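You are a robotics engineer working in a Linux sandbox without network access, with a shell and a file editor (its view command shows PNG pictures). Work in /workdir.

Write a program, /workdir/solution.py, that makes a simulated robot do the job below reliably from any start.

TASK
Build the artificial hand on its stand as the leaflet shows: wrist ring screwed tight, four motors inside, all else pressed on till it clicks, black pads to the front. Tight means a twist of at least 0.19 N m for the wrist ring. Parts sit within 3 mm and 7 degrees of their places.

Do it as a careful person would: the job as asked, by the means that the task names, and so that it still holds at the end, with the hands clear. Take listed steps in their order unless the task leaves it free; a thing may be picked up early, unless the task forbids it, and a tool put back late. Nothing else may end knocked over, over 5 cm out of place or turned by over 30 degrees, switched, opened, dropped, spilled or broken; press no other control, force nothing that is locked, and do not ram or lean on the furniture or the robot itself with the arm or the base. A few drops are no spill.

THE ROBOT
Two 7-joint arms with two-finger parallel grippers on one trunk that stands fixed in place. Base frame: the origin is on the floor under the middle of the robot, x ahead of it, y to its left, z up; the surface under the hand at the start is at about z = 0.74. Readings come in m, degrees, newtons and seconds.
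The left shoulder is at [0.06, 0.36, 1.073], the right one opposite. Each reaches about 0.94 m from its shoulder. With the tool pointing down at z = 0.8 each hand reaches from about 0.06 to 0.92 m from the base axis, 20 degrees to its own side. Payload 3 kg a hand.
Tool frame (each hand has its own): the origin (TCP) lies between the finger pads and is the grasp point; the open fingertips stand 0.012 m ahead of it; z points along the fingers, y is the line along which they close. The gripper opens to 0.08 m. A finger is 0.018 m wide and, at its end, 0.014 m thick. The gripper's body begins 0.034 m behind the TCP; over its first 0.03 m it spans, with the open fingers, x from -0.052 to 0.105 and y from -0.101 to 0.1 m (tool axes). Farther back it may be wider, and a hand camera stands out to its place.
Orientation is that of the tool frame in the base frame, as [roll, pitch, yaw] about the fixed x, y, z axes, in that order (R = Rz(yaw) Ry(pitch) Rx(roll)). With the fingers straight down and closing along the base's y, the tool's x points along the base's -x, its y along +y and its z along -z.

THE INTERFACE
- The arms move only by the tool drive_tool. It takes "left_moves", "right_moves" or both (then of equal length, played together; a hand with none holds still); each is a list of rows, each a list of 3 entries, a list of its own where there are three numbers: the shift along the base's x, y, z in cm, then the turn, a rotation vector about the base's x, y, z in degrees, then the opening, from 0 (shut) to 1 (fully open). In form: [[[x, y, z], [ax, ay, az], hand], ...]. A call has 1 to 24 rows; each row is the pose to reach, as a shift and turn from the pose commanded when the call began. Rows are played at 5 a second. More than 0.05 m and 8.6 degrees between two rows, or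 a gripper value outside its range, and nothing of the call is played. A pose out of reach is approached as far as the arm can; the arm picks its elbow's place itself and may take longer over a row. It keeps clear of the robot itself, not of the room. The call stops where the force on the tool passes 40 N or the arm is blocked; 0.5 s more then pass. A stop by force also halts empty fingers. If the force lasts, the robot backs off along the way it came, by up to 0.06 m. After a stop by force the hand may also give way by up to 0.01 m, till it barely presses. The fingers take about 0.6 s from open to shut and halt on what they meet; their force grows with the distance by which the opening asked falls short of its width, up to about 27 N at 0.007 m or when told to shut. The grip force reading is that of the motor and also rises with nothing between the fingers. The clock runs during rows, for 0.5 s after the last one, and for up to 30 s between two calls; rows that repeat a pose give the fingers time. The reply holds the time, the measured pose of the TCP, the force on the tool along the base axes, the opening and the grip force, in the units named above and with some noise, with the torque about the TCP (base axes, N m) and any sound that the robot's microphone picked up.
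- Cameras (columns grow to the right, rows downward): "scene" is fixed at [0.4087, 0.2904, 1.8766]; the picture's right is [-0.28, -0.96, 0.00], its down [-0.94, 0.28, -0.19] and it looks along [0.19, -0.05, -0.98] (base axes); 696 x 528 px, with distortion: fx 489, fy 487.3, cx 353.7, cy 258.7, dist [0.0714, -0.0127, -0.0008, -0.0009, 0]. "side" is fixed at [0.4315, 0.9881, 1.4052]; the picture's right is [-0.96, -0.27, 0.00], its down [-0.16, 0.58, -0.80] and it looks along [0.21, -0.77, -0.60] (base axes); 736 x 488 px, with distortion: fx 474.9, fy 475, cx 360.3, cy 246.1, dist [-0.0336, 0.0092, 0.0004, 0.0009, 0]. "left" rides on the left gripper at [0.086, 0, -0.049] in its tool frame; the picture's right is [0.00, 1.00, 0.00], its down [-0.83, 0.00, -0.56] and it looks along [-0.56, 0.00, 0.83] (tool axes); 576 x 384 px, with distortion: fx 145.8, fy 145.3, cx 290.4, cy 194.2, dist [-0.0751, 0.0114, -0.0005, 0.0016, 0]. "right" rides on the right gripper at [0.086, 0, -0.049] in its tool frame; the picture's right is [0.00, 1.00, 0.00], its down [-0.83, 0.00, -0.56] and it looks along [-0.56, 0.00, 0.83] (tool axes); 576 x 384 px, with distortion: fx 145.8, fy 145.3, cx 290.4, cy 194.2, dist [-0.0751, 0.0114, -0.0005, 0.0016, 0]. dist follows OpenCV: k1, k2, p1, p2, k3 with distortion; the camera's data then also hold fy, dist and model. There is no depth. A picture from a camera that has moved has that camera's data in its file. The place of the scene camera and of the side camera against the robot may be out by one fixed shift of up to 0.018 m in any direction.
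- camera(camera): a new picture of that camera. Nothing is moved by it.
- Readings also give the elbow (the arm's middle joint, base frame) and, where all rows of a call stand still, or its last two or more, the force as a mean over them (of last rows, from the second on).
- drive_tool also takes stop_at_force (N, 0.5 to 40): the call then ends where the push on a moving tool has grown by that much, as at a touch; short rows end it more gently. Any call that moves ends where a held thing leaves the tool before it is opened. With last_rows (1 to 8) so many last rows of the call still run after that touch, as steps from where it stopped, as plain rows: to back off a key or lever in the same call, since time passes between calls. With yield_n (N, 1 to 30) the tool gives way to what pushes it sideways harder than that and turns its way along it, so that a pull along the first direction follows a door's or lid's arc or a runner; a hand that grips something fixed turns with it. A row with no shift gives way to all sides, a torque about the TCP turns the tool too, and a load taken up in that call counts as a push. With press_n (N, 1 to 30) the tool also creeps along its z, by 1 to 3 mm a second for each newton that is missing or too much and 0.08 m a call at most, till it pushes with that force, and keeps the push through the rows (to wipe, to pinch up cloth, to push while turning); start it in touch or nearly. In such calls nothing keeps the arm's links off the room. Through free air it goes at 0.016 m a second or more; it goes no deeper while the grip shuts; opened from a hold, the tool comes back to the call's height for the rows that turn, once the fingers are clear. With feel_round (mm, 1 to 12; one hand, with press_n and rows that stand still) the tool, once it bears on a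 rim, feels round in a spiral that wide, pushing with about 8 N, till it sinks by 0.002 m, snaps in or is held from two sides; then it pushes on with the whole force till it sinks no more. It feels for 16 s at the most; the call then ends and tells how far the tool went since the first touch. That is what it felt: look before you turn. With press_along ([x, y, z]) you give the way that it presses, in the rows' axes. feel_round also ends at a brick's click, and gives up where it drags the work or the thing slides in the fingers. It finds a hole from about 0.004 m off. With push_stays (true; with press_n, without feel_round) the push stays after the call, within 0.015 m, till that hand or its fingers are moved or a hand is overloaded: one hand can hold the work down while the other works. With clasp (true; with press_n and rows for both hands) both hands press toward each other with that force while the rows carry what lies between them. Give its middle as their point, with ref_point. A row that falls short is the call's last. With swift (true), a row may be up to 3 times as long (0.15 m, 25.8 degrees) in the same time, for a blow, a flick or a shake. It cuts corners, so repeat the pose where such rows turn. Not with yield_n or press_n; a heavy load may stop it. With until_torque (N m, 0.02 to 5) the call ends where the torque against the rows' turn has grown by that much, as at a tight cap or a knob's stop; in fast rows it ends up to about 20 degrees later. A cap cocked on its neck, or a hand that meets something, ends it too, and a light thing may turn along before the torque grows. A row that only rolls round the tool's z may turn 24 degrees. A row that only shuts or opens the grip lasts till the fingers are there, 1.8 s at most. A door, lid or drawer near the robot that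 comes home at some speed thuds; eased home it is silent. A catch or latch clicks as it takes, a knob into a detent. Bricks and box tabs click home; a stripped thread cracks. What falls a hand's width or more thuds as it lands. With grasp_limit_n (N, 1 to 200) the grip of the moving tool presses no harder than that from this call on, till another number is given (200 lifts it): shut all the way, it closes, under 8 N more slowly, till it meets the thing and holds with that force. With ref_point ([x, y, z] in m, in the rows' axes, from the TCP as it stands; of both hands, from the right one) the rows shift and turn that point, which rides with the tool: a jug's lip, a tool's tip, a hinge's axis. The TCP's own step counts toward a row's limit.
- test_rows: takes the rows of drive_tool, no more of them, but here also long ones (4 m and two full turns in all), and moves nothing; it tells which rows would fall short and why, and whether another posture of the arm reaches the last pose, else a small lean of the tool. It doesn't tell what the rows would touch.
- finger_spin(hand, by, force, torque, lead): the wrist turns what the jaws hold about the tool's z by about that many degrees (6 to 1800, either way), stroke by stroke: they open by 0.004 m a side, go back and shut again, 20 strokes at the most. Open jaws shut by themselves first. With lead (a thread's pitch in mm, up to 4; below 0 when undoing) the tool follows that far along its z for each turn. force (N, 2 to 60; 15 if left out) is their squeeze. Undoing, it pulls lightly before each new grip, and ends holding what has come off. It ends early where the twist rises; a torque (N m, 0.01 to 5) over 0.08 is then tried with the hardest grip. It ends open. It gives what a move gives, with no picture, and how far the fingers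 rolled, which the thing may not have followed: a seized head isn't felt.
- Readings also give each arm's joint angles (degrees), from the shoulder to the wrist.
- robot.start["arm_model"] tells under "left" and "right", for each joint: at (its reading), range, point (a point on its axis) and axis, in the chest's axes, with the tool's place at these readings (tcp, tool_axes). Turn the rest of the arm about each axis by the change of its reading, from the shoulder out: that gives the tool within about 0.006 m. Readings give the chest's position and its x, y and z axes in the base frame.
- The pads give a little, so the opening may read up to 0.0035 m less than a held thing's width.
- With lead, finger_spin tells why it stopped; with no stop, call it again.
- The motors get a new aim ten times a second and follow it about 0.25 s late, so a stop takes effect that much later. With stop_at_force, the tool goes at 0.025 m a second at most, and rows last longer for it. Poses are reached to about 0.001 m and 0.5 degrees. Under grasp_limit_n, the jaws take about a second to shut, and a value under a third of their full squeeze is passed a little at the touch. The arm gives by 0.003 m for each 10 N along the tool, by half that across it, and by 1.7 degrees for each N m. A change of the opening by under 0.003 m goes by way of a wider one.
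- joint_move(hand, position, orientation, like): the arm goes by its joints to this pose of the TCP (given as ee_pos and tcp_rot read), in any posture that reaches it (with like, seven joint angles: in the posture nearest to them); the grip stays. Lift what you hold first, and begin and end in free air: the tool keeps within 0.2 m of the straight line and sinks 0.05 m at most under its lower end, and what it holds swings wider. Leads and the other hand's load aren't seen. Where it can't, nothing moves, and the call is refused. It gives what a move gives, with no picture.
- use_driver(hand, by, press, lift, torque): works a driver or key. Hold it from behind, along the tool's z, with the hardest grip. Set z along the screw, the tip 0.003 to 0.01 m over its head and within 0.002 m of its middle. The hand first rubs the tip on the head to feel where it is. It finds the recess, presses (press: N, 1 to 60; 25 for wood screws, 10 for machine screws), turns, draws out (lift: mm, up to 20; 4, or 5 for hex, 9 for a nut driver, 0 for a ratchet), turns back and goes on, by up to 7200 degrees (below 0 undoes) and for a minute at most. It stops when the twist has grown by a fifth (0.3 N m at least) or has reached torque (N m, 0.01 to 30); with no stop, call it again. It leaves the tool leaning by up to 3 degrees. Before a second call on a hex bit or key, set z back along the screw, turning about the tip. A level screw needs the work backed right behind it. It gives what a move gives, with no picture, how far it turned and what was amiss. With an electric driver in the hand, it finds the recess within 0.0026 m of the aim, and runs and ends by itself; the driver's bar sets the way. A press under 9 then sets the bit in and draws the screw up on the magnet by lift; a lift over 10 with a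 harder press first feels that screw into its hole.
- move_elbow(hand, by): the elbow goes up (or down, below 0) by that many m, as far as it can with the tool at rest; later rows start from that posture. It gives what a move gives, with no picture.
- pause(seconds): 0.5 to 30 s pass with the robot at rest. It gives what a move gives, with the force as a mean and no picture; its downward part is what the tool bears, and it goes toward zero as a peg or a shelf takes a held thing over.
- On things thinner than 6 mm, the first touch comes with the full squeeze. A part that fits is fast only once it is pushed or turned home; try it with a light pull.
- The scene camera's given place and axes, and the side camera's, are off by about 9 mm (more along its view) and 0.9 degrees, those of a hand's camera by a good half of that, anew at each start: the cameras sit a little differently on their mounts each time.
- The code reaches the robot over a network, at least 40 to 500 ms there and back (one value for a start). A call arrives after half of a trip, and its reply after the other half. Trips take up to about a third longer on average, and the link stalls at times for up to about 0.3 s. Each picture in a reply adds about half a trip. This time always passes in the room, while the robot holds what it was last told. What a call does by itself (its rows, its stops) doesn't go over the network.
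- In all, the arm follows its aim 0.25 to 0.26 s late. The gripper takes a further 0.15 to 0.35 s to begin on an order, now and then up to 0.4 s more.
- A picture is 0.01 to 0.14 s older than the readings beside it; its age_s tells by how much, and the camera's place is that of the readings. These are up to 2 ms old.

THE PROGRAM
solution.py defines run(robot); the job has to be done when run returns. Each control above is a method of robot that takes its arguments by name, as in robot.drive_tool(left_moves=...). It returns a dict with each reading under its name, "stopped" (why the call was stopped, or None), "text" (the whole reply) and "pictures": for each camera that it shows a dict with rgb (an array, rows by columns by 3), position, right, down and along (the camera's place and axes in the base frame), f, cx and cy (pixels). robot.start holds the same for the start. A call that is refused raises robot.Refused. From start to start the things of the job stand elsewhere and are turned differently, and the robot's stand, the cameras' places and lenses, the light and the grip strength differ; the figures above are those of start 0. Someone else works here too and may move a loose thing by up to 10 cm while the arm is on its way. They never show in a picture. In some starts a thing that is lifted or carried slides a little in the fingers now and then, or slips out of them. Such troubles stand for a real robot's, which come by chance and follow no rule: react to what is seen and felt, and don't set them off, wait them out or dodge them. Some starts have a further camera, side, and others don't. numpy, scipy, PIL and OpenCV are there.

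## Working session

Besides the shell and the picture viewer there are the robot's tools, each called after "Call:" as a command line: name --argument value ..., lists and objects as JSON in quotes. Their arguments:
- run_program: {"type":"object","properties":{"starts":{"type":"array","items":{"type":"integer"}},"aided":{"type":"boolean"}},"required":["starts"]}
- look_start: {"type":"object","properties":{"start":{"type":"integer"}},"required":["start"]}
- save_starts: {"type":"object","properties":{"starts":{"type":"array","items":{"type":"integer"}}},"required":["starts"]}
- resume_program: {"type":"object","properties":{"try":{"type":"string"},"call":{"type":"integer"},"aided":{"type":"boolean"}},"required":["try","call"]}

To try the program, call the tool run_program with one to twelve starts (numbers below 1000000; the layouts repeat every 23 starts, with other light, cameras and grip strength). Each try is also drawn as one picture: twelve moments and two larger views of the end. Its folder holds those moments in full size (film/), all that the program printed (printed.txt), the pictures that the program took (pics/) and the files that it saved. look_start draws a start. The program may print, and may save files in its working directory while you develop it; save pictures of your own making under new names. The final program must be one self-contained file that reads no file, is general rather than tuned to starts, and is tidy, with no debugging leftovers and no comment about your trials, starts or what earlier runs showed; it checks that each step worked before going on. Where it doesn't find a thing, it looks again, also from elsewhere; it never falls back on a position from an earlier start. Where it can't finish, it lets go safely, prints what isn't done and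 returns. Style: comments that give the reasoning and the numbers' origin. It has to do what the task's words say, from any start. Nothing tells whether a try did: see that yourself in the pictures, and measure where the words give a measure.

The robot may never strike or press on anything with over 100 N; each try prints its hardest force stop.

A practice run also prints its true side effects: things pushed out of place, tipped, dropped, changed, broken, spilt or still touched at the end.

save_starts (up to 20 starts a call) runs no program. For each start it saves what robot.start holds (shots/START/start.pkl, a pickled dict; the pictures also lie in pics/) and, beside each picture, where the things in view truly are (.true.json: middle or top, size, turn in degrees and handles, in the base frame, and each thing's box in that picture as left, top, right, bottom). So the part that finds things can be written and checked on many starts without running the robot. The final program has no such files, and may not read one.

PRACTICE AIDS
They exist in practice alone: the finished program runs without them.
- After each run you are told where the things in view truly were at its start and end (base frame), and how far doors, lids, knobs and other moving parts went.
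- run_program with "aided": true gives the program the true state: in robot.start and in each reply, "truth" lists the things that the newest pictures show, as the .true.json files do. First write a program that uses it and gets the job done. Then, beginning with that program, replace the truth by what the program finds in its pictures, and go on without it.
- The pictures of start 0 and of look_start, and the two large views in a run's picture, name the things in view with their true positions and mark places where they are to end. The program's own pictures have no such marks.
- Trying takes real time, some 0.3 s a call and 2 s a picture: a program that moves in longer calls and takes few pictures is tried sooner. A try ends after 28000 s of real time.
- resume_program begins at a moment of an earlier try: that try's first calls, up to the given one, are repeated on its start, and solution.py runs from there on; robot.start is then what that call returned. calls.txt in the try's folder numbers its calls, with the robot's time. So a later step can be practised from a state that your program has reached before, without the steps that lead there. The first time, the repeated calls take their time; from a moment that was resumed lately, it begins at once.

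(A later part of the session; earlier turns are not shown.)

```bash
cd /workdir; cat src/50_finding.py src/55_scene.py
```

```text
# ------------------------------------------------------------------------------------------
# Finding things by their colours
# ------------------------------------------------------------------------------------------

# Mean and spread of (lightness, warmth, greenness), all counted from the table's colour in the same
# camera, which takes out the light and the colour cast. The spreads are two to three standard deviations.
COLOURS = {
    'table': ((0, 0.01, 0), (0.7, 0.11, 0.08)),
    'wood': ((0, 0.87, 0.03), (0.8, 0.22, 0.08)),
    'white': ((0.3, 0.39, -0.02), (0.7, 0.16, 0.1)),
    'steel': ((0.2, 0.4, -0.02), (0.85, 0.17, 0.1)),
    'dark': ((-0.6, 0.26, -0.03), (0.65, 0.12, 0.1)),
    'black': ((-1.25, 0.34, -0.03), (0.85, 0.35, 0.2)),
    'mirror': ((-0.5, 0.3, 0), (0.9, 0.7, 0.2)),
    'blue': ((-0.5, -1.15, 0.02), (1.2, 0.75, 0.25)),
    'yellow': ((-0.2, 1.45, 0.38), (1.0, 0.75, 0.25)),
    'gold': ((-0.3, 1.6, 0.33), (1.0, 0.85, 0.25)),
    'orange': ((-0.2, 1.6, -0.02), (1.0, 0.6, 0.15)),
    'any': ((0, 0, 0), (99, 99, 99))}
SIGHT = 0.36  # beyond this a finger link is under 8 pixels wide

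ORIGIN = np.array([0.2, -0.8])  # the maps cover what the arms can reach, and a margin
EXTENT = np.array([1.0, 1.8])
CELL = 2 * MM
FLAT = np.full(np.rint(EXTENT / CELL).astype(int), TABLE, np.float32)  # heights of a bare table


def colour_features(rgb):
    red, green, blue = np.moveaxis(np.log(rgb.astype(np.float32) + 8), -1, 0)
    return np.stack([(red + green + blue) / 3, red - blue, green - (red + blue) / 2], -1)


def grid(cell, height):
    x, y = (np.arange(cell / 2, size, cell) + start for start, size in zip(ORIGIN, EXTENT))
    return np.stack(np.meshgrid(x, y, [height], indexing='ij'), -1)[:, :, 0]


def look_up(chart, points):
    """The values of a map under points; beyond the map, those of its border."""
    scale = np.float32(chart.shape[0] / EXTENT[0])
    i, j = (np.clip(((points[..., k] - np.float32(ORIGIN[k])) * scale).astype(np.int32), 0, chart.shape[k] - 1) for k in (0, 1))
    return chart[i, j]


def room_around(mask):
    """For each cell of a map, the distance to the nearest one outside the mask."""
    return cv2.distanceTransform(mask.astype(np.uint8), cv2.DIST_L2, 5) * (EXTENT[0] / mask.shape[0])


def learn_table_colour(camera, views):
    """The bare table fills most of what lies right under the camera over the work area."""
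    cells = grid(5 * CELL, TABLE).reshape(-1, 3)
    cells = cells[(cells[:, 0] > 0.55) & (cells[:, 0] < 0.88)]
    colours = []
    for view in views:
        index, span, seen = view.locate(cells)
        colours.append(colour_features(view.rgb.reshape(-1, 3)[index[seen & (span < 0.28)]]))
    colours = np.vstack(colours)
    camera.table_colour = np.median(colours[colours[:, 1] < np.percentile(colours[:, 1], 70)], 0)


class Evidence:
    """One picture sorted by colour, with how well each pixel is accounted for so far (0 to 1)."""

    def __init__(self, view):
        self.view = view
        features = colour_features(cv2.GaussianBlur(view.rgb.astype(np.float32), (3, 3), 0.6))
        features = (features - view.camera.table_colour).reshape(-1, 3).T.astype(np.float32)
        self.fits = np.empty((len(COLOURS), features.shape[1]), np.float16)
        for k, (mean, spread) in enumerate(COLOURS.values()):
            self.fits[k] = np.exp(-0.5 * sum(((f - m) / s) ** 2 for f, m, s in zip(features, mean, spread)) ** 2)
        mirror = list(COLOURS).index('mirror')  # a motor's can also takes on the colours around it
        self.fits[mirror] = np.maximum(self.fits[mirror], np.maximum(self.fit('table'), self.fit('wood')))
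        self.depth = view.camera.hand_depth(view.width).ravel().copy()
        self.background = self.known = None

    def fit(self, material):
        return self.fits[list(COLOURS).index(material)]

    def set_background(self, beyond):
        """Table and racks account for their own colours; what lies beyond the table top may have any."""
        pose = self.view.pose.astype(np.float32)
        rays = self.view.camera.rays.reshape(-1, 3) @ pose[:3, :3].T
        ground = pose[:3, 3] + rays * ((TABLE - pose[2, 3]) / np.minimum(rays[:, 2:], -1e-3))
        self.background = np.maximum(np.maximum(self.fit('table'), self.fit('wood')),
                                     np.where(look_up(beyond, ground), 0.8, 0.35)).astype(np.float32)
        self.known = self.background.copy()

    def account_for(self, thing):
        camera = inverse(thing.pose) @ self.view.pose
        middle = carry(inverse(camera), thing.shape.middle[None])[0]
        rays, span = self.view.camera.rays.reshape(-1, 3), np.linalg.norm(middle)
        cone = np.sqrt(1 - (thing.shape.radius / span) ** 2) if span > thing.shape.radius else -1
        near = np.flatnonzero(rays @ unit(middle).astype(np.float32) > cone)
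        if len(near):
            piece, depth = thing.shape.cast(camera[:3, 3], rays[near] @ camera[:3, :3].T)
            front = depth < self.depth[near]
            near, colour = near[front], colour_numbers(thing.shape.materials[:-1])[piece[front]]
            self.depth[near] = depth[front]
            self.known[near] = np.maximum(self.fits[colour, near], self.background[near])

    def gain(self, kind, poses, thinning=1, afresh=False):
        """For each pose of a part: the pixels that it accounts for better than before, and all that it covers."""
        points, normals, materials = (column[::thinning] for column in kind.skin)
        poses, eye = poses.astype(np.float32), self.view.pose[:3, 3].astype(np.float32)
        points = carry(poses, points.astype(np.float32))
        index, span, seen = self.view.locate(points, self.depth)
        facing = ((eye - points) * (normals.astype(np.float32) @ np.swapaxes(poses[:, :3, :3], 1, 2))).sum(-1)
        area = seen * (materials != 'any') * np.maximum(facing, 0) / (span * (span ** 2 + 0.1 ** 2))
        area *= thinning * (kind.spacing * self.view.camera.matrix[0, 0]) ** 2
        better = self.fits[colour_numbers(materials), index] - (self.background if afresh else self.known)[index]
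        return np.array([(area * better).sum(1), area @ np.where(materials == 'mirror', 0.2, 1)])


def colour_numbers(materials):
    return np.array([list(COLOURS).index(material) for material in materials])


def chart_bare_table(evidence):
    """Maps of the cells in which some picture shows the bare table, and of those that any picture shows."""
    cells = grid(CELL, TABLE)
    bare, shown = np.zeros((2,) + cells.shape[:2])
    for item in evidence:
        window = np.ix_(*(np.abs(line - at) < SIGHT for line, at in zip((cells[:, 0, 0], cells[0, :, 1]), item.view.pose[:2, 3])))
        index, span, seen = item.view.locate(cells[window], item.depth)
        weight = (seen & (span < 1.3 * SIGHT)) / span ** 2
        bare[window] += weight * (item.fit('table')[index] > 0.5)
        shown[window] += weight
    return bare > 0.2 * shown + 1e-6, shown > 0


def nearest(evidence, point, count):
    """The pictures that show a point from nearest by."""
    ranked = []
    for k, item in enumerate(evidence):
        _, span, seen = item.view.locate(point + 12 * MM * np.r_[np.eye(3), -np.eye(3)])
        if seen.sum() >= 2 and span.mean() < SIGHT + 0.06:
            ranked.append((span.mean() / np.sqrt(seen.mean()), k))
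    return [evidence[k] for _, k in sorted(ranked)[:count]]


def likely_spots(evidence, kind, area, count):
    """Where the pictures agree that something of a part's colour is, of which nothing is known yet."""
    cell, best = 2 * CELL, 0
    inside = look_up(area, grid(cell, TABLE))
    for height in (8, 18, 30, 42):
        points = grid(cell, TABLE + height * MM)[inside]
        total, weights = np.zeros((2, len(points)))
        for item in evidence:
            near = np.flatnonzero(np.abs(points[:, 1] - item.view.pose[1, 3]) < SIGHT)
            index, span, seen = item.view.locate(points[near], item.depth)
            weight = (seen & (span < SIGHT + 0.06)) / (span ** 2 + 0.1 ** 2)
            fit = item.fit(kind.colour)[index]
            if 'black' in kind.shape.materials:
                fit = np.maximum(fit, 0.6 * item.fit('black')[index])
            total[near] += weight * (fit - item.known[index])
            weights[near] += weight
        chart = np.zeros(inside.shape)
        chart[inside] = np.maximum(total / (weights + 20), 0)  # 20 is the weight of one picture from 0.2 m
        best = np.maximum(best, ndimage.gaussian_filter(chart, kind.shape.radius / 6 / cell))
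    peaks = (best == ndimage.maximum_filter(best, 2 * int(kind.shape.radius / 2 / cell) + 1)) & (best > 0.04)
    return grid(cell, TABLE)[peaks][np.argsort(-best[peaks])[:count]]


SUPPORTS = (0, 11 * MM)  # the table; a rack or the stand's plate


def best_poses(evidence, kind, spot):
    """Tries a part near a spot in all its resting poses and headings, from coarse to fine steps.

    Gives the best pose, and the best in another way of resting if that comes close.
    """
    def poses_of(trials):
        x, y, heading, support, rest = trials.T
        return frame(place=np.c_[x, y, TABLE + support]) @ about('z', heading) @ kind.rests[rest.astype(int)]

    def ranked(trials, thinning):
        poses = poses_of(trials)
        gains = sum(item.gain(kind, poses, thinning)[0] for item in evidence)
        return trials[np.argsort(-gains)], -np.sort(-gains)

    def refined(trials):
        for level, kept in ((2, 5), (4, 2), (8, 1)):
            around = np.array(list(itertools.product(*[(-1, 0, 1)] * 3, [0], [0]))) * [step, step, turn, 0, 0] / level
            trials, gains = ranked((trials[:kept, None] + around).reshape(-1, 5), 2 if level == 2 else 1)
        return gains[0], poses_of(trials[:1])[0]

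    step, turn = kind.shape.radius / 4, 30
    steps = step * np.array([(i, j) for i in range(-2, 3) for j in range(-2, 3) if i * i + j * j <= 5])
    trials = np.array([(*(spot[:2] + aside), heading, support, rest) for aside in steps for heading in range(0, 360, turn)
                       for support in SUPPORTS for rest in range(len(kind.rests))])
    trials, gains = ranked(ranked(trials, 8)[0][:300], 2)
    if gains[0] <= 0:
        return []
    ways = list(dict.fromkeys(map(tuple, trials[:, 3:])))
    ways = ways[:3] + [way for way in ways[3:] if way[1] == 0]  # standing upright is always tried
    results = sorted((refined(trials[(trials[:, 3:] == way).all(1)]) for way in ways), key=lambda result: -result[0])
    return [pose for gain, pose in results[:2] if gain > 0.85 * results[0][0]]


def lay_flat(kind, pose):
    """The pose tipped onto the nearest face on which the part can rest, and by how many degrees."""
    downs = (kind.twins[:, None, :3, :3] @ -kind.rests[None, :, 2, :3, None]).reshape(-1, 3) @ pose[:3, :3].T
    down = downs[downs[:, 2].argmin()]
    angle = np.arccos(np.clip(-down[2], -1, 1))
    middle = carry(pose, kind.shape.middle[None])[0]
    return moved_about(pose, middle, np.r_[0, 0, 0, angle * unit(np.cross(down, [0, 0, -1]))]), np.degrees(angle)


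def settle(thing, others):
    """Fits a thing to its pictures. Unless it clearly leans, it rests on a face, which pins its tilt and height.

    Returns the share of its outline that the pictures bear out, less a fifth if it leans.
    """
    free, free_support = fit_outline(thing.shape, thing.pose, thing.views, others, spread=(6, 6, 3, 4, 4, 15))
    thing.pose, lean = lay_flat(thing.kind, free)
    on_table = thing.foot < TABLE + 1.1 * MM
    thing.pose = raised(thing.pose, (TABLE - thing.foot) * on_table)
    thing.pose, support = fit_outline(thing.shape, thing.pose, thing.views, others, reaches=(2, 1.5),
                                      spread=(3, 3, 0 if on_table else 3, 0, 0, 10))
    if lean > 4 and support < 0.8 * free_support:
        thing.pose, support = free, 0.8 * free_support
    return support


def refit(item, kind, poses, others, **options):
    """Fits a part to one picture from several first guesses, of which the first is the likeliest.

    Edges and colours count alike. Returns the best pose, and the share of its outline that is borne out.
    """
    poses, supports = map(np.array, zip(*(fit_outline(kind.shape, pose, [item.view], others, **options) for pose in poses)))
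    gains, areas = item.gain(kind, poses)
    best = (supports + gains / (areas.max() + 20) + 0.08 * (np.arange(len(poses)) == 0)).argmax()
    return poses[best], supports[best]


class Guess(Thing):
    """A thing as some pictures suggest it."""

    def __init__(self, kind, pose, evidence, others):
        super().__init__(kind, pose, [item.view for item in evidence])
        self.evidence, self.challenged = evidence, False
        self.support = settle(self, others)

    def merit(self):
        """Joins what speaks for it: the edges along its outline, and the pixels that it accounts for.

        Real parts come to 0.2 and more. A white part on the steel plate has only its edges.
        """
        gain, area = np.array([item.gain(self.kind, self.pose[None])[:, 0] for item in self.evidence]).T
        if self.support < 0.27 or (gain / (area + 40)).min() < -0.3:
            return 0
        return self.support * (gain.sum() / (area.sum() + 20) + 0.3) * (1 if self.upright else 0.93)

    def rivals(self, kinds, others):
        """What it could be mistaken for: a part of the same size, turned by quarters or end for end."""
        for kind, flip, turn in itertools.product(kinds, (0, 180), range(0, 360, 90)):
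            same = kind is self.kind and flip == turn == 0
            if not same and kind.holds and kind.twins is not ANY_TURN and abs(kind.shape.radius / self.shape.radius - 1) < 0.3:
                pose = self.pose @ shift(*self.shape.middle) @ about('x', flip) @ about('z', turn) @ shift(*-kind.shape.middle)
                pose, lean = lay_flat(kind, pose)
                if lean < 20:
                    yield Guess(kind, raised(pose, self.foot - Thing(kind, pose).foot), self.evidence, others)


def find_things(evidence, wanted, known, area):
    """Finds up to `wanted[kind]` more things of each of some kinds that have the same colour.

    Each spot is tried as every kind. The best guess is taken once it has stood up to its rivals,
    and then hides what lies behind it from the other guesses.
    """
    found, kinds = [], list(wanted)

    def lacking(kind):
        return wanted[kind] - sum(thing.kind is kind for thing in found)

    for turn in range(3):
        spots = list(likely_spots(evidence, kinds[0], area, sum(map(lacking, kinds)) + 3))
        if turn == 2:  # on the stand's plate, colour may tell too little
            plate = about('z', np.arange(0, 360, 30)) @ offset(40, 0, 0)
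            spots = [spot for thing in known if thing.kind.name == 'stand' and kinds[0].colour == 'white'
                     for spot in (thing.pose @ plate)[:, :3, 3]]
        guesses = []
        for spot in spots:
            near = nearest(evidence, spot + [0, 0, 0.025], 7)
            guesses += [Guess(kind, pose, near, known + found) for kind in filter(lacking, kinds) if near
                        for pose in best_poses(near, kind, spot)]
        while True:
            guesses = [guess for guess in guesses if lacking(guess.kind) and guess.merit() > 0.12
                       and not any(overlap(guess, thing) for thing in known + found)]
            if not guesses:
                break
            best = max(guesses, key=Guess.merit)
            if not best.challenged:
                rivals = list(best.rivals(kinds, known + found))
                for guess in rivals + [best]:
                    guess.challenged = True
                guesses += rivals
                continue
            guesses.remove(best)
            merit = best.merit()
            if merit > 0.19:
                unlike = [guess.merit() for guess in guesses if overlap(guess, best) and (
                    guess.kind is not best.kind or angle_between(guess.pose, best.pose @ best.kind.twins).min() > 20)]
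                best.doubtful = merit < max([0.23] + [1.15 * other for other in unlike])
                found.append(best)
                for item in evidence:
                    item.account_for(best)
        if not any(map(lacking, kinds)):
            break
    return found


def overlap(a, b):
    points = carry(inverse(b.pose) @ a.pose, np.vstack([a.kind.skin[0], a.shape.middle]))
    return (b.shape.depth_inside(points) > 3 * MM).any()
def find_leaflet(points, bare):
    """The leaflet is the one tall thing: a leaning plane full of features, over a strip that hides the table."""
    points = points[(points[:, 2] > TABLE + 0.03) & (look_up(room_around(~bare), points) < 0.12)]
    best, random = [], np.random.default_rng(0)
    for _ in range(600 * (len(points) >= 3)):
        a, b, c = random.choice(points, 3, replace=False)
        normal = unit(np.cross(b - a, c - a))
        on_plane = points[np.abs((points - a) @ normal) < 4 * MM]
        if 0.25 < abs(normal[2]) < 0.75 and len(on_plane) > len(best):
            best = on_plane
    if len(best) < 20:
        raise Trouble('the leaflet was not found')
    middle = np.median(best, 0)
    normal = np.linalg.svd(best - best.mean(0))[2][2]
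    normal *= np.sign(normal[2])
    lean = normal[2] / np.hypot(*normal[:2])  # how far it goes back for each metre of height
    pose = shift(*best.mean(0)[:2], TABLE) @ about('z', np.degrees(np.arctan2(-normal[1], -normal[0])))
    pose = pose @ shift(-lean * (best[:, 2].mean() - TABLE), 0, 0)
    along = carry(inverse(pose), middle[None])[0, 1] + np.arange(0, 0.45, CELL)[:, None] * [-1, 1]
    ends = [line[np.argmax(look_up(bare, carry(pose, np.c_[0 * line + 0.012, line, 0 * line])) | (line == line[-1]))]
            for line in along.T]
    height = 300  # mm; its top is out of the hand cameras' sight, and the scene camera shows it lower
    corners = [(x, y / MM + np.sign(y) * 4, z) for y in ends for x, z in ((-3, 0), (lean * height - 3, height), (250, 0))]
    return Thing(Kind('leaflet', Shape([('any', corners)]), rests=np.eye(4)[None]), pose)


@functools.lru_cache(maxsize=100)
def roof(shape, pose_bytes):
    """The heights of a thing's top in cells of 1 mm, and the window of the map that they fill."""
    pose = np.frombuffer(pose_bytes).reshape(4, 4)
    corners = (carry(pose, shape.corners)[:, :2] - ORIGIN) / MM
    first, last = np.clip([corners.min(0), corners.max(0) + 1], [[0], [1]], [EXTENT / MM - 1, EXTENT / MM]).astype(int)
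    x, y = np.meshgrid(*(start + (np.arange(a, b) + 0.5) * MM for start, a, b in zip(ORIGIN, first, last)), indexing='ij')
    far = 100  # rays from this high are as good as parallel
    eye, ground = (carry(inverse(pose), points) for points in (
        np.array([[x.mean(), y.mean(), TABLE + far]]), np.stack([x, y, 0 * x + TABLE], -1).reshape(-1, 3)))
    heights = TABLE + far * (1 - np.minimum(shape.cast(eye[0], ground - eye)[1], 1))
    return (slice(first[0], last[0]), slice(first[1], last[1])), heights.reshape(x.shape)


def height_map(floor, things):
    heights = cv2.resize(floor, None, fx=CELL / MM, fy=CELL / MM, interpolation=cv2.INTER_NEAREST)
    for thing in things:
        window, top = roof(thing.shape, thing.pose.tobytes())
        heights[window] = np.maximum(heights[window], top)
    return heights


class Scene:
    """What is known of the table: its maps, and the things on it."""

    def __init__(self):
        self.things = []
        self.floor = FLAT
        self.beyond = self.top = None  # maps of what lies beyond the table's top, and of that top

    def of_kind(self, name):
        return [thing for thing in self.things if thing.kind.name == name]

    @property
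    def loose(self):
        return [thing for thing in self.things if thing.kind.holds and not thing.built]

    def others(self, thing):
        return [other for other in self.things if other is not thing]

    def missing(self):
        lacking = {kind: kind.count - len(self.of_kind(name)) for name, kind in KINDS.items()}
        return {kind: count for kind, count in lacking.items() if count}

    def evidence(self, views, left_out=None):
        items = [Evidence(view) for view in views]
        for item in items:
            item.set_background(self.beyond)
            for thing in self.others(left_out):
                item.account_for(thing)
        return items

    def take_stock(self, cameras, views):
        """Calibrates the cameras, maps the table and finds the things, all from one round of pictures."""
        points = calibrate_on_features(cameras, views)
        for camera in cameras:
            learn_table_colour(camera, [view for view in views if view.camera is camera])
        bare = chart_bare_table([Evidence(view) for view in views])[0]
        # Where a disc wider than the stand fits without showing the table, there is floor or furniture.
        self.beyond = room_around(room_around(~bare) <= 0.066) < 0.07
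        self.things = [find_leaflet(points, bare)]
        self.search(views)
        self.calibrate(cameras)
        self.things = [thing for thing in self.things if not (thing.doubtful and thing.kind.holds)]
        self.chart_floor(self.search(views))

    def calibrate(self, cameras):
        things = [thing for thing in self.things if thing.views]
        calibrate_on_things(cameras, things)
        for thing in things:
            settle(thing, self.others(thing))

    def chart_floor(self, evidence):
        """Maps the low clutter. Racks are 12 mm high, and their pegs 21 mm."""
        bare, shown = chart_bare_table(evidence)
        shown &= room_around(height_map(FLAT, self.things)[::2, ::2] < TABLE + MM) > 4 * MM
        bare = bare[tuple(ndimage.distance_transform_edt(~shown, return_distances=False, return_indices=True))]
        bare = room_around(room_around(~bare) <= 6 * MM) > 6 * MM  # thinner marks are shadows
        labels = ndimage.label(bare)[0]
        table = cv2.convexHull(np.argwhere(labels == np.bincount(labels[labels > 0]).argmax())[:, ::-1].astype(np.int32))
        self.top = cv2.fillConvexPoly(np.zeros(bare.shape, np.uint8), table, 1).astype(bool)
        clutter = ~bare & (room_around(self.top) > 8 * MM)
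        self.floor = (FLAT + 12 * MM * clutter + 9 * MM * (room_around(clutter) > 15 * MM)).astype(np.float32)

    def search(self, views):
        """Looks in fresh pictures for whatever is missing; large things first, as they could hold small ones."""
        evidence = self.evidence(views)
        for _, kinds in itertools.groupby(KINDS.values(), lambda kind: kind.colour):
            wanted = {kind: self.missing().get(kind, 0) for kind in kinds}
            if any(wanted.values()):
                self.things += find_things(evidence, wanted, self.things, ~self.beyond)
        return evidence

    def face_stand(self, stand):
        """The stand is round but for its peg and its label, so its front is where the label's outline fits."""
        poses = stand.pose @ about('z', np.arange(0, 360, 4))
        stand.pose = max((fit_outline(Shape([LABEL]), pose, stand.views, self.things, (0,) * 6, (2,)) for pose in poses),
                         key=lambda result: result[1])[0]
        stand.doubtful = False
        settle(stand, self.others(stand))

    def drop_moved(self, views):
        """Forgets the loose parts in whose place a picture shows the bare table, and returns them."""
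        evidence, moved = self.evidence(views), []
        for thing in self.loose:
            gain, area = np.array([item.gain(thing.kind, thing.pose[None], afresh=True)[:, 0] for item in evidence]).T
            if (gain / (area + 40)).min() < -0.35:
                self.things.remove(thing)
                moved.append(thing)
        return moved
```

```bash
cd /workdir; cat src/60_planning.py
```

```text
# ------------------------------------------------------------------------------------------
# Planning. Everything is treated as solid down to the table, so that where the hand fits, it
# can also come and go straight from above.
# ------------------------------------------------------------------------------------------

# Margins in mm round the fingers and round the rest of the hand, and what it costs to have no more.
GRADES = ((1, 1, 5), (2, 2, 2), (4, 4, 0.7), (4, 12, 0))
FULL_STRETCH = 0.716
STEEPEST = 61  # the tool's lean, beyond which the wrist comes near the table
NEIGHBOURHOOD = 0.16  # the gripper's body is 0.2 m wide; a part farther off than this isn't in its way
NO_WAY_ON = 40  # the cost of setting a part down where its next move can't start from
# Where no square grip is to be had, the hand comes askew, and the closing fingers turn and tip the part into line.
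SKEWS = [about('z', turn) @ about('x', tip) for turn, tip in sorted(
    itertools.product((0, -20, 20), range(-36, 37, 12)), key=lambda skew: np.hypot(skew[0] / 2, skew[1]))][1:]


class Room:
    """The heights of all that the hand must keep clear of."""

    def __init__(self, floor, things):
        self.maps = [height_map(floor, things)]

    def widened(self, margin):
        """The map with everything wider by `margin` mm; squares and crosses by turns come close to a disc."""
        while len(self.maps) <= margin:
            kernel = cv2.getStructuringElement((cv2.MORPH_CROSS, cv2.MORPH_RECT)[len(self.maps) % 2], (3, 3))
            self.maps.append(cv2.dilate(self.maps[-1], kernel))
        return self.maps[margin]

    def coarse(self):
        return cv2.dilate(self.widened(12)[::8, ::8].copy(), cv2.getStructuringElement(cv2.MORPH_ELLIPSE, (13, 13)))

    def lift(self, tools, points, margin):
        """By how much each tool pose is too low for points that ride with it."""
        points = carry(tools.astype(np.float32), points.astype(np.float32))
        return (look_up(self.widened(margin), points) - points[..., 2]).max(-1)

    def forearm_lift(self, arm, joints):
        """The same for the forearm and the wrist, which are about 60 mm in radius."""
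        _, points, axes = arm.chain(joints)
        spine = points[:, 3, None] + np.linspace(0.3, 1, 7)[:, None] * (points[:, 5] - points[:, 3])[:, None]
        spine = np.concatenate([spine, points[:, 6, None], points[:, 5, None] + [[-0.04], [0.04]] * axes[:, 5, None]], 1)
        return (look_up(self.coarse, spine) + 0.06 - spine[..., 2]).max(1)

    def rate(self, tools, widths, spans):
        """The cost of gripping or letting go at each tool pose (endless: no room), and how wide to open."""
        costs, openings, alive = np.full(len(tools), np.inf), np.zeros(len(tools)), np.arange(len(tools))
        for fingers, body, cost in GRADES:
            # Fingers that lean sideways need more room to come down past the part.
            opening = np.minimum(spans + 2 * (fingers + 2) * MM + 0.05 * np.abs(tools[:, 2, 1]), WIDEST)
            for gap in (opening, widths):
                alive = alive[self.lift(tools[alive], finger_points(gap[alive]), fingers) < -2 * MM]
            alive = alive[self.lift(tools[alive], BODY, body) < -(2 + body / 2) * MM]
            costs[alive], openings[alive] = cost, opening[alive]
        return costs, openings

    def reach_costs(self, arm, tools):
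        """The cost for an arm to work at each tool pose; it must also be able to rise from there."""
        costs = np.full(len(tools), np.inf)
        stretch = np.maximum(arm.stretch(tools), arm.stretch(raised(tools, 0.045)) - 2 * MM)
        near = np.flatnonzero(stretch < FULL_STRETCH)
        if len(near):
            joints, reached = arm.solve(tools[near])
            reached &= self.forearm_lift(arm, joints) < 0
            roll = (joints[:, 6] - arm.limits[6].mean()) / np.ptp(arm.limits[6]) * 2
            cost = (np.maximum(stretch[near] - 0.69, 0) / 0.02) ** 2 + 0.3 * roll ** 2 + 2 * roll ** 12
            costs[near[reached]] = cost[reached]
        return costs

    def route(self, arm, goal, load=None):
        """Tool poses that lead to a goal over everything. `load` are points of the part in the hand.

        A part is carried low and over the table, so that it comes to no harm if it slips out.
        """
        start, turn, routes = arm.pose, arm.turn_to(goal), []
        points = np.vstack([BODY, finger_points(arm.width), finger_points(max(arm.opening, arm.width))]
                           + ([] if load is None else [load]))
        for bow in (0, 0.07, 0.14, 0.21):  # towards the robot, round what is tall or far
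            count = len(blend(start, goal, turn, count=int((distance(start, goal) + 2.5 * bow) / 0.035) + 1))
            fine = np.concatenate([start[None], blend(start, goal, turn, count=4 * count)])
            nearest_x = min(start[0, 3], goal[0, 3], 0.4 if load is None else 0.58)
            fine[:, 0, 3] = np.maximum(fine[:, 0, 3] - bow * np.sin(np.linspace(0, np.pi, len(fine))), nearest_x)
            if load is not None:
                fine[:, 2, 3] = min(start[2, 3], goal[2, 3])
            elif distance(start, goal) > 0.06:  # over any loose part, also one that was moved unseen
                fine[:, 2, 3] = np.maximum(fine[:, 2, 3], TABLE + 0.095)
            needed = fine[:, 2, 3] + np.maximum(self.lift(fine, points, 12) + 10 * MM, 0)
            rows, heights = fine[::4], ndimage.maximum_filter1d(needed, 7)[::4]
            heights[[0, -1]] = np.maximum(heights[[0, -1]], [start[2, 3], goal[2, 3]])
            apart = np.abs(np.arange(count + 1) - np.arange(count + 1)[:, None])
            for _ in range(2):
                heights = np.minimum(np.maximum.accumulate(heights), np.maximum.accumulate(heights[::-1])[::-1])
                rows[:, 2, 3] = heights = (heights - 0.025 * apart).max(1)
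                joints, reached = arm.solve(rows, 20 * MM)  # the arm makes up for so much by swinging its elbow
                heights = heights + np.maximum(self.forearm_lift(arm, joints), 0)
            if (reached[2:].all() or reached[-1] and bow > 0.2) and arm.stretch(rows[2:]).max(initial=0) < FULL_STRETCH + 2 * MM:
                routes.append((count + 200 * rows[:, 2, 3].max(), rows))
                if rows[:, 2, 3].max() < max(start[2, 3], goal[2, 3]) + 0.06:
                    break
        if not routes:
            raise Trouble(f'the {arm.side} arm has no way there')
        rows = min(routes, key=lambda route: route[0])[1]
        # The arm lags behind its aim and would cut the corners, so it is given a row's rest at both.
        up = [blend(start, rows[0], step=0.025), rows[:1]] if distance(start, rows[0]) > 4 * MM else []
        down = [rows[-1:], blend(rows[-1], goal, step=0.025)] if distance(rows[-1], goal) > 1 * MM else []
        return np.concatenate(up + [rows[1:]] + down)


@functools.cache
def landings(kind):
    """The poses in which a part may be set down, the best first.

    With each come the turns that it needs from there to stand, and the cost of each grip on the bare
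    table. Where the hand can't tip it all the way, it is let go leaning, and drops onto its foot.
    """
    leans, grips, bare = np.array([12, -12, 24, -24]), kind.grips, Room(FLAT, [])
    poses = np.concatenate([kind.rests, about('x', leans) @ kind.rests[0], about('y', leans) @ kind.rests[0]])
    poses[:, 2, 3] -= carry(poses, kind.shape.corners)[..., 2].min(1)
    turns = np.r_[0, np.full(len(kind.rests) - 1, 9), np.tile(np.abs(leans) / 30, 2)]
    tools = raised(poses, TABLE)[:, None] @ grips.poses
    costs = np.where(lean_of(tools) < STEEPEST, (lean_of(tools) / 35) ** 2, np.inf)
    for row, poses_of_tool in zip(costs, tools):
        near = np.isfinite(row)
        row[near] += bare.rate(poses_of_tool[near], grips.widths[near], grips.spans[near])[0]
    linked = np.isfinite(costs[:, None] + costs).any(-1)
    for _ in kind.rests:
        turns = np.minimum(turns, np.where(linked, turns + 1, 9).min(1))
    return [(poses[k], turns[k], costs[k]) for k in np.argsort(turns, kind='stable')]


class Move:
    """A part's way from where it is to a goal, in one hand."""

    def __init__(self, thing, arm, grip, twin, goal, openings, cost):
        self.thing, self.arm, self.grip, self.twin, self.goal, self.cost = thing, arm, grip, twin, goal, cost
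        self.pick_opening, self.put_opening = openings
        grips = thing.kind.grips
        self.width, self.span = grips.widths[grip], grips.spans[grip]
        self.held = inverse(grips.poses[grip])  # the part in the tool frame
        self.skew = None

    @property
    def pick(self):
        square = self.thing.pose @ self.twin @ self.thing.kind.grips.poses[self.grip]
        return square if self.skew is None else square @ self.skew

    @property
    def put(self):
        return self.goal @ inverse(self.held)


def cheapest(moves, limit=np.inf):
    return min((move for move in moves if move and move.cost < limit), key=lambda move: move.cost, default=None)


class Planner:
    def __init__(self, scene, arms):
        self.scene, self.arms = scene, arms
        self.working = None  # the arm that is out over the table
        self.shunned = []  # spots where setting a part down went wrong

    def room(self, *left_out):
        return Room(self.scene.floor, [thing for thing in self.scene.things if thing not in left_out])

    def rate(self, room, kind, poses, wanted=True, steepest=STEEPEST, skew=np.eye(4)):
        """Costs by arm, pose of the part and grip, and the openings that go with them."""
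        tools = poses[:, None] @ kind.grips.poses @ skew
        spans = kind.grips.spans + 0.02 * np.hypot(skew[0, 1], skew[2, 1])  # what is between the fingers is 20 mm deep
        lean = lean_of(tools)
        near = np.any([arm.stretch(tools) < FULL_STRETCH for arm in self.arms], 0)
        tried = np.nonzero((lean < steepest) & near & wanted)
        space, openings = np.full(lean.shape, np.inf), np.zeros(lean.shape)
        space[tried], openings[tried] = room.rate(tools[tried], kind.grips.widths[tried[1]], spans[tried[1]])
        free, costs = np.isfinite(space), np.full((len(self.arms),) + lean.shape, np.inf)
        for cost, arm in zip(costs, self.arms):
            cost[free] = space[free] + (lean[free] / 35) ** 2 + room.reach_costs(arm, tools[free])
        return costs, openings

    def picks(self, thing, room, wanted=True, skew=np.eye(4)):
        """Costs of picking a thing up. What is like a failed attempt comes last."""
        poses = thing.pose @ thing.kind.twins
        costs, openings = self.rate(room, thing.kind, poses, wanted, skew=skew)
        for arm, tool in thing.failures:
            costs[self.arms.index(arm)] += 4 * (angle_between(poses[:, None] @ thing.kind.grips.poses @ skew, tool) < 25)
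        return costs, openings

    def skewed_picks(self, thing, room, skew):
        """The same for a hand that comes askew. It must pass the part itself, and the part needs room to swing."""
        costs, openings = self.picks(thing, room, skew=skew)
        twin, grip = np.nonzero(np.isfinite(costs).any(0))
        grips, itself = thing.kind.grips.poses[grip], Room(FLAT, [thing])
        tools = thing.pose @ thing.kind.twins[twin] @ grips @ skew
        clash = np.maximum(itself.lift(tools, finger_points(openings[twin, grip]), 2), itself.lift(tools, BODY, 4)) > 0
        clash |= room.lift(tools @ inverse(grips), thing.shape.corners, 2) > 3 * MM
        costs[:, twin[clash], grip[clash]] = np.inf
        return costs, openings

    def fits(self, kind, place, room):
        """Costs of putting a part into its place. The ring is spun about the tool's axis; else 30 degrees of lean press well."""
        return self.rate(room, kind, place @ kind.twins, steepest=1 if kind.name == 'wrist ring' else 31)

    def join(self, thing, picks, puts, goals):
        """The cheapest move out of ways to pick a thing up and ways to put it down; None if there is none."""
        change = np.array([0.5 * (arm is not self.working) for arm in self.arms])
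        totals = picks[0].min(1) + puts[0].min(1) + thing.kind.grips.costs + change[:, None]
        arm, grip = np.unravel_index(totals.argmin(), totals.shape)
        if np.isinf(totals[arm, grip]):
            return None
        twin, goal = picks[0][arm, :, grip].argmin(), puts[0][arm, :, grip].argmin()
        return Move(thing, self.arms[arm], grip, thing.kind.twins[twin], goals[goal],
                    (picks[1][twin, grip], puts[1][goal, grip]), totals[arm, grip])

    def direct(self, thing, place):
        room = self.room(thing)
        fits = self.fits(thing.kind, place, room)
        return self.join(thing, self.picks(thing, room, np.isfinite(fits[0]).any((0, 1))), fits, place @ thing.kind.twins)

    def spots(self, thing, room, place, avoided):
        """Free places for a part, well inside the table and clear of the growing hand; the handiest first."""
        cells = grid(10 * CELL, TABLE).reshape(-1, 3)
        space = look_up(room_around(room.widened(0)[::2, ::2] < TABLE + MM), cells) - thing.shape.radius / 1.3
        to_place = np.linalg.norm((cells - place[:3, 3])[:, :2], axis=1)
        costs = to_place + 0.3 * np.linalg.norm((cells - thing.middle)[:, :2], axis=1) + 4 * np.maximum(0.05 - space, 0)
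        costs[(space < 0.012) | (to_place < 0.13) | (look_up(room_around(self.scene.top), cells) < 0.05)] = np.inf
        costs[np.min([arm.stretch(frame(DOWN[:3, :3], cells)) for arm in self.arms], 0) > FULL_STRETCH] = np.inf
        for spot in self.shunned:
            costs += 0.3 * (np.linalg.norm((cells - spot)[:, :2], axis=1) < 0.06)
        for point in avoided:
            costs[np.linalg.norm((cells - point)[:, :2], axis=1) < NEIGHBOURHOOD] = np.inf
        while np.isfinite(costs.min()):
            spot = cells[costs.argmin()]
            costs[np.linalg.norm(cells - spot, axis=1) < 0.035] = np.inf
            yield spot

    def staging(self, thing, place, later, avoided=(), picks=None):
        """A move that sets a part down where it can go to its place from, or can at least be stood up.

        `later` are the things that will be in the way when its turn comes, `avoided` points to keep away from.
        """
        kind, room, then = thing.kind, self.room(thing), Room(self.scene.floor, later)
        picks = picks or self.picks(thing, room)
        fits, best = self.fits(kind, place, then)[0].min(1), None
        for rest, turns, rest_costs in landings(kind):
            # Of the grips that suit both the part as it is and this way of resting, the best few for each arm.
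            costs = picks[0].min(1) + kind.grips.costs + rest_costs
            wanted = (np.isfinite(costs) & (costs <= np.sort(costs)[:, 11:12])).any(0)
            if turns < 1:
                settled, ways_on = kind.rests[0], fits
            else:
                settled, ways_on = rest, np.min([[costs + 5 * fewer] for _, fewer, costs in landings(kind) if fewer < turns], 0)
            good = 0
            for spot in itertools.islice(self.spots(thing, room, place, avoided), 40 * wanted.any()):
                turned = shift(*spot) @ ANY_TURN
                puts = self.rate(room, kind, turned @ rest, wanted)
                if np.isinf(picks[0].min(1) + puts[0].min(1)).all():
                    continue
                onward = self.rate(then, kind, turned @ settled, np.isfinite(ways_on).any(0))[0]
                onward = np.minimum((onward + (ways_on + kind.grips.costs)[:, None]).min((0, 2)), NO_WAY_ON)
                if kind.twins is ANY_TURN and turns < 1:
                    onward[:] = onward.min()
                move = self.join(thing, picks, (puts[0] + onward[:, None] + 5 * turns, puts[1]), turned @ rest)
                best = move if best is None or move.cost < best.cost - 0.3 else best
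                good += move.cost < NO_WAY_ON
                if good == 4:
                    break
            if best and (good or turns < 1):
                break
        return best

    def skewed_staging(self, thing, place, later, avoided=()):
        """The same with the hand askew, by as little as leaves it a fair margin."""
        room, moves = self.room(thing), []
        for skew in SKEWS:
            picks = self.skewed_picks(thing, room, skew)
            moves.append(((picks[0].min(1) + thing.kind.grips.costs).min() + angle_between(skew, np.eye(4)) / 8, picks, skew))
        for cost, picks, skew in sorted(moves, key=lambda move: move[0]):
            move = self.staging(thing, place, later, avoided, picks) if np.isfinite(cost) else None
            if move:
                move.skew = skew
                return move
        return None

    def viewpoints(self, point, count, back, height):
        """Arms and tool poses from which the hand cameras see a point from different sides.

        The camera is `back` from it and at least `height` above it.
        """
        room, headings, views = self.room(), np.repeat(np.arange(0, 360, 20), 2), []
        tools = np.array([tool_pose(point + [0, 0, height], heading, tilt) for heading, tilt in zip(headings, itertools.cycle((0, 20)))])
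        tools[:, :3, 3] -= tools[:, :3, :3] @ [0.086, 0, -0.049] + back * about('z', headings)[:, :3, 0]  # the camera's place
        lifts = np.maximum(room.lift(tools, np.vstack([BODY, finger_points(WIDEST)]), 12) + 14 * MM, 0)
        tools[:, 2, 3] += lifts
        costs = np.array([room.reach_costs(arm, tools) + 25 * lifts + (arm is not self.working) for arm in self.arms])
        for _ in range(count):
            arm, k = np.unravel_index(costs.argmin(), costs.shape)
            if np.isfinite(costs[arm, k]):
                views.append((self.arms[arm] is not self.working, self.arms[arm].solve(tools[k:k + 1])[0][0, 6], self.arms[arm], tools[k]))
                costs += 8 * np.maximum(1 - np.abs(wrap(headings - headings[k])) * count / 360, 0)
                costs[:, k] = np.inf
        return [view[2:] for view in sorted(views, key=lambda view: view[:2])]
```

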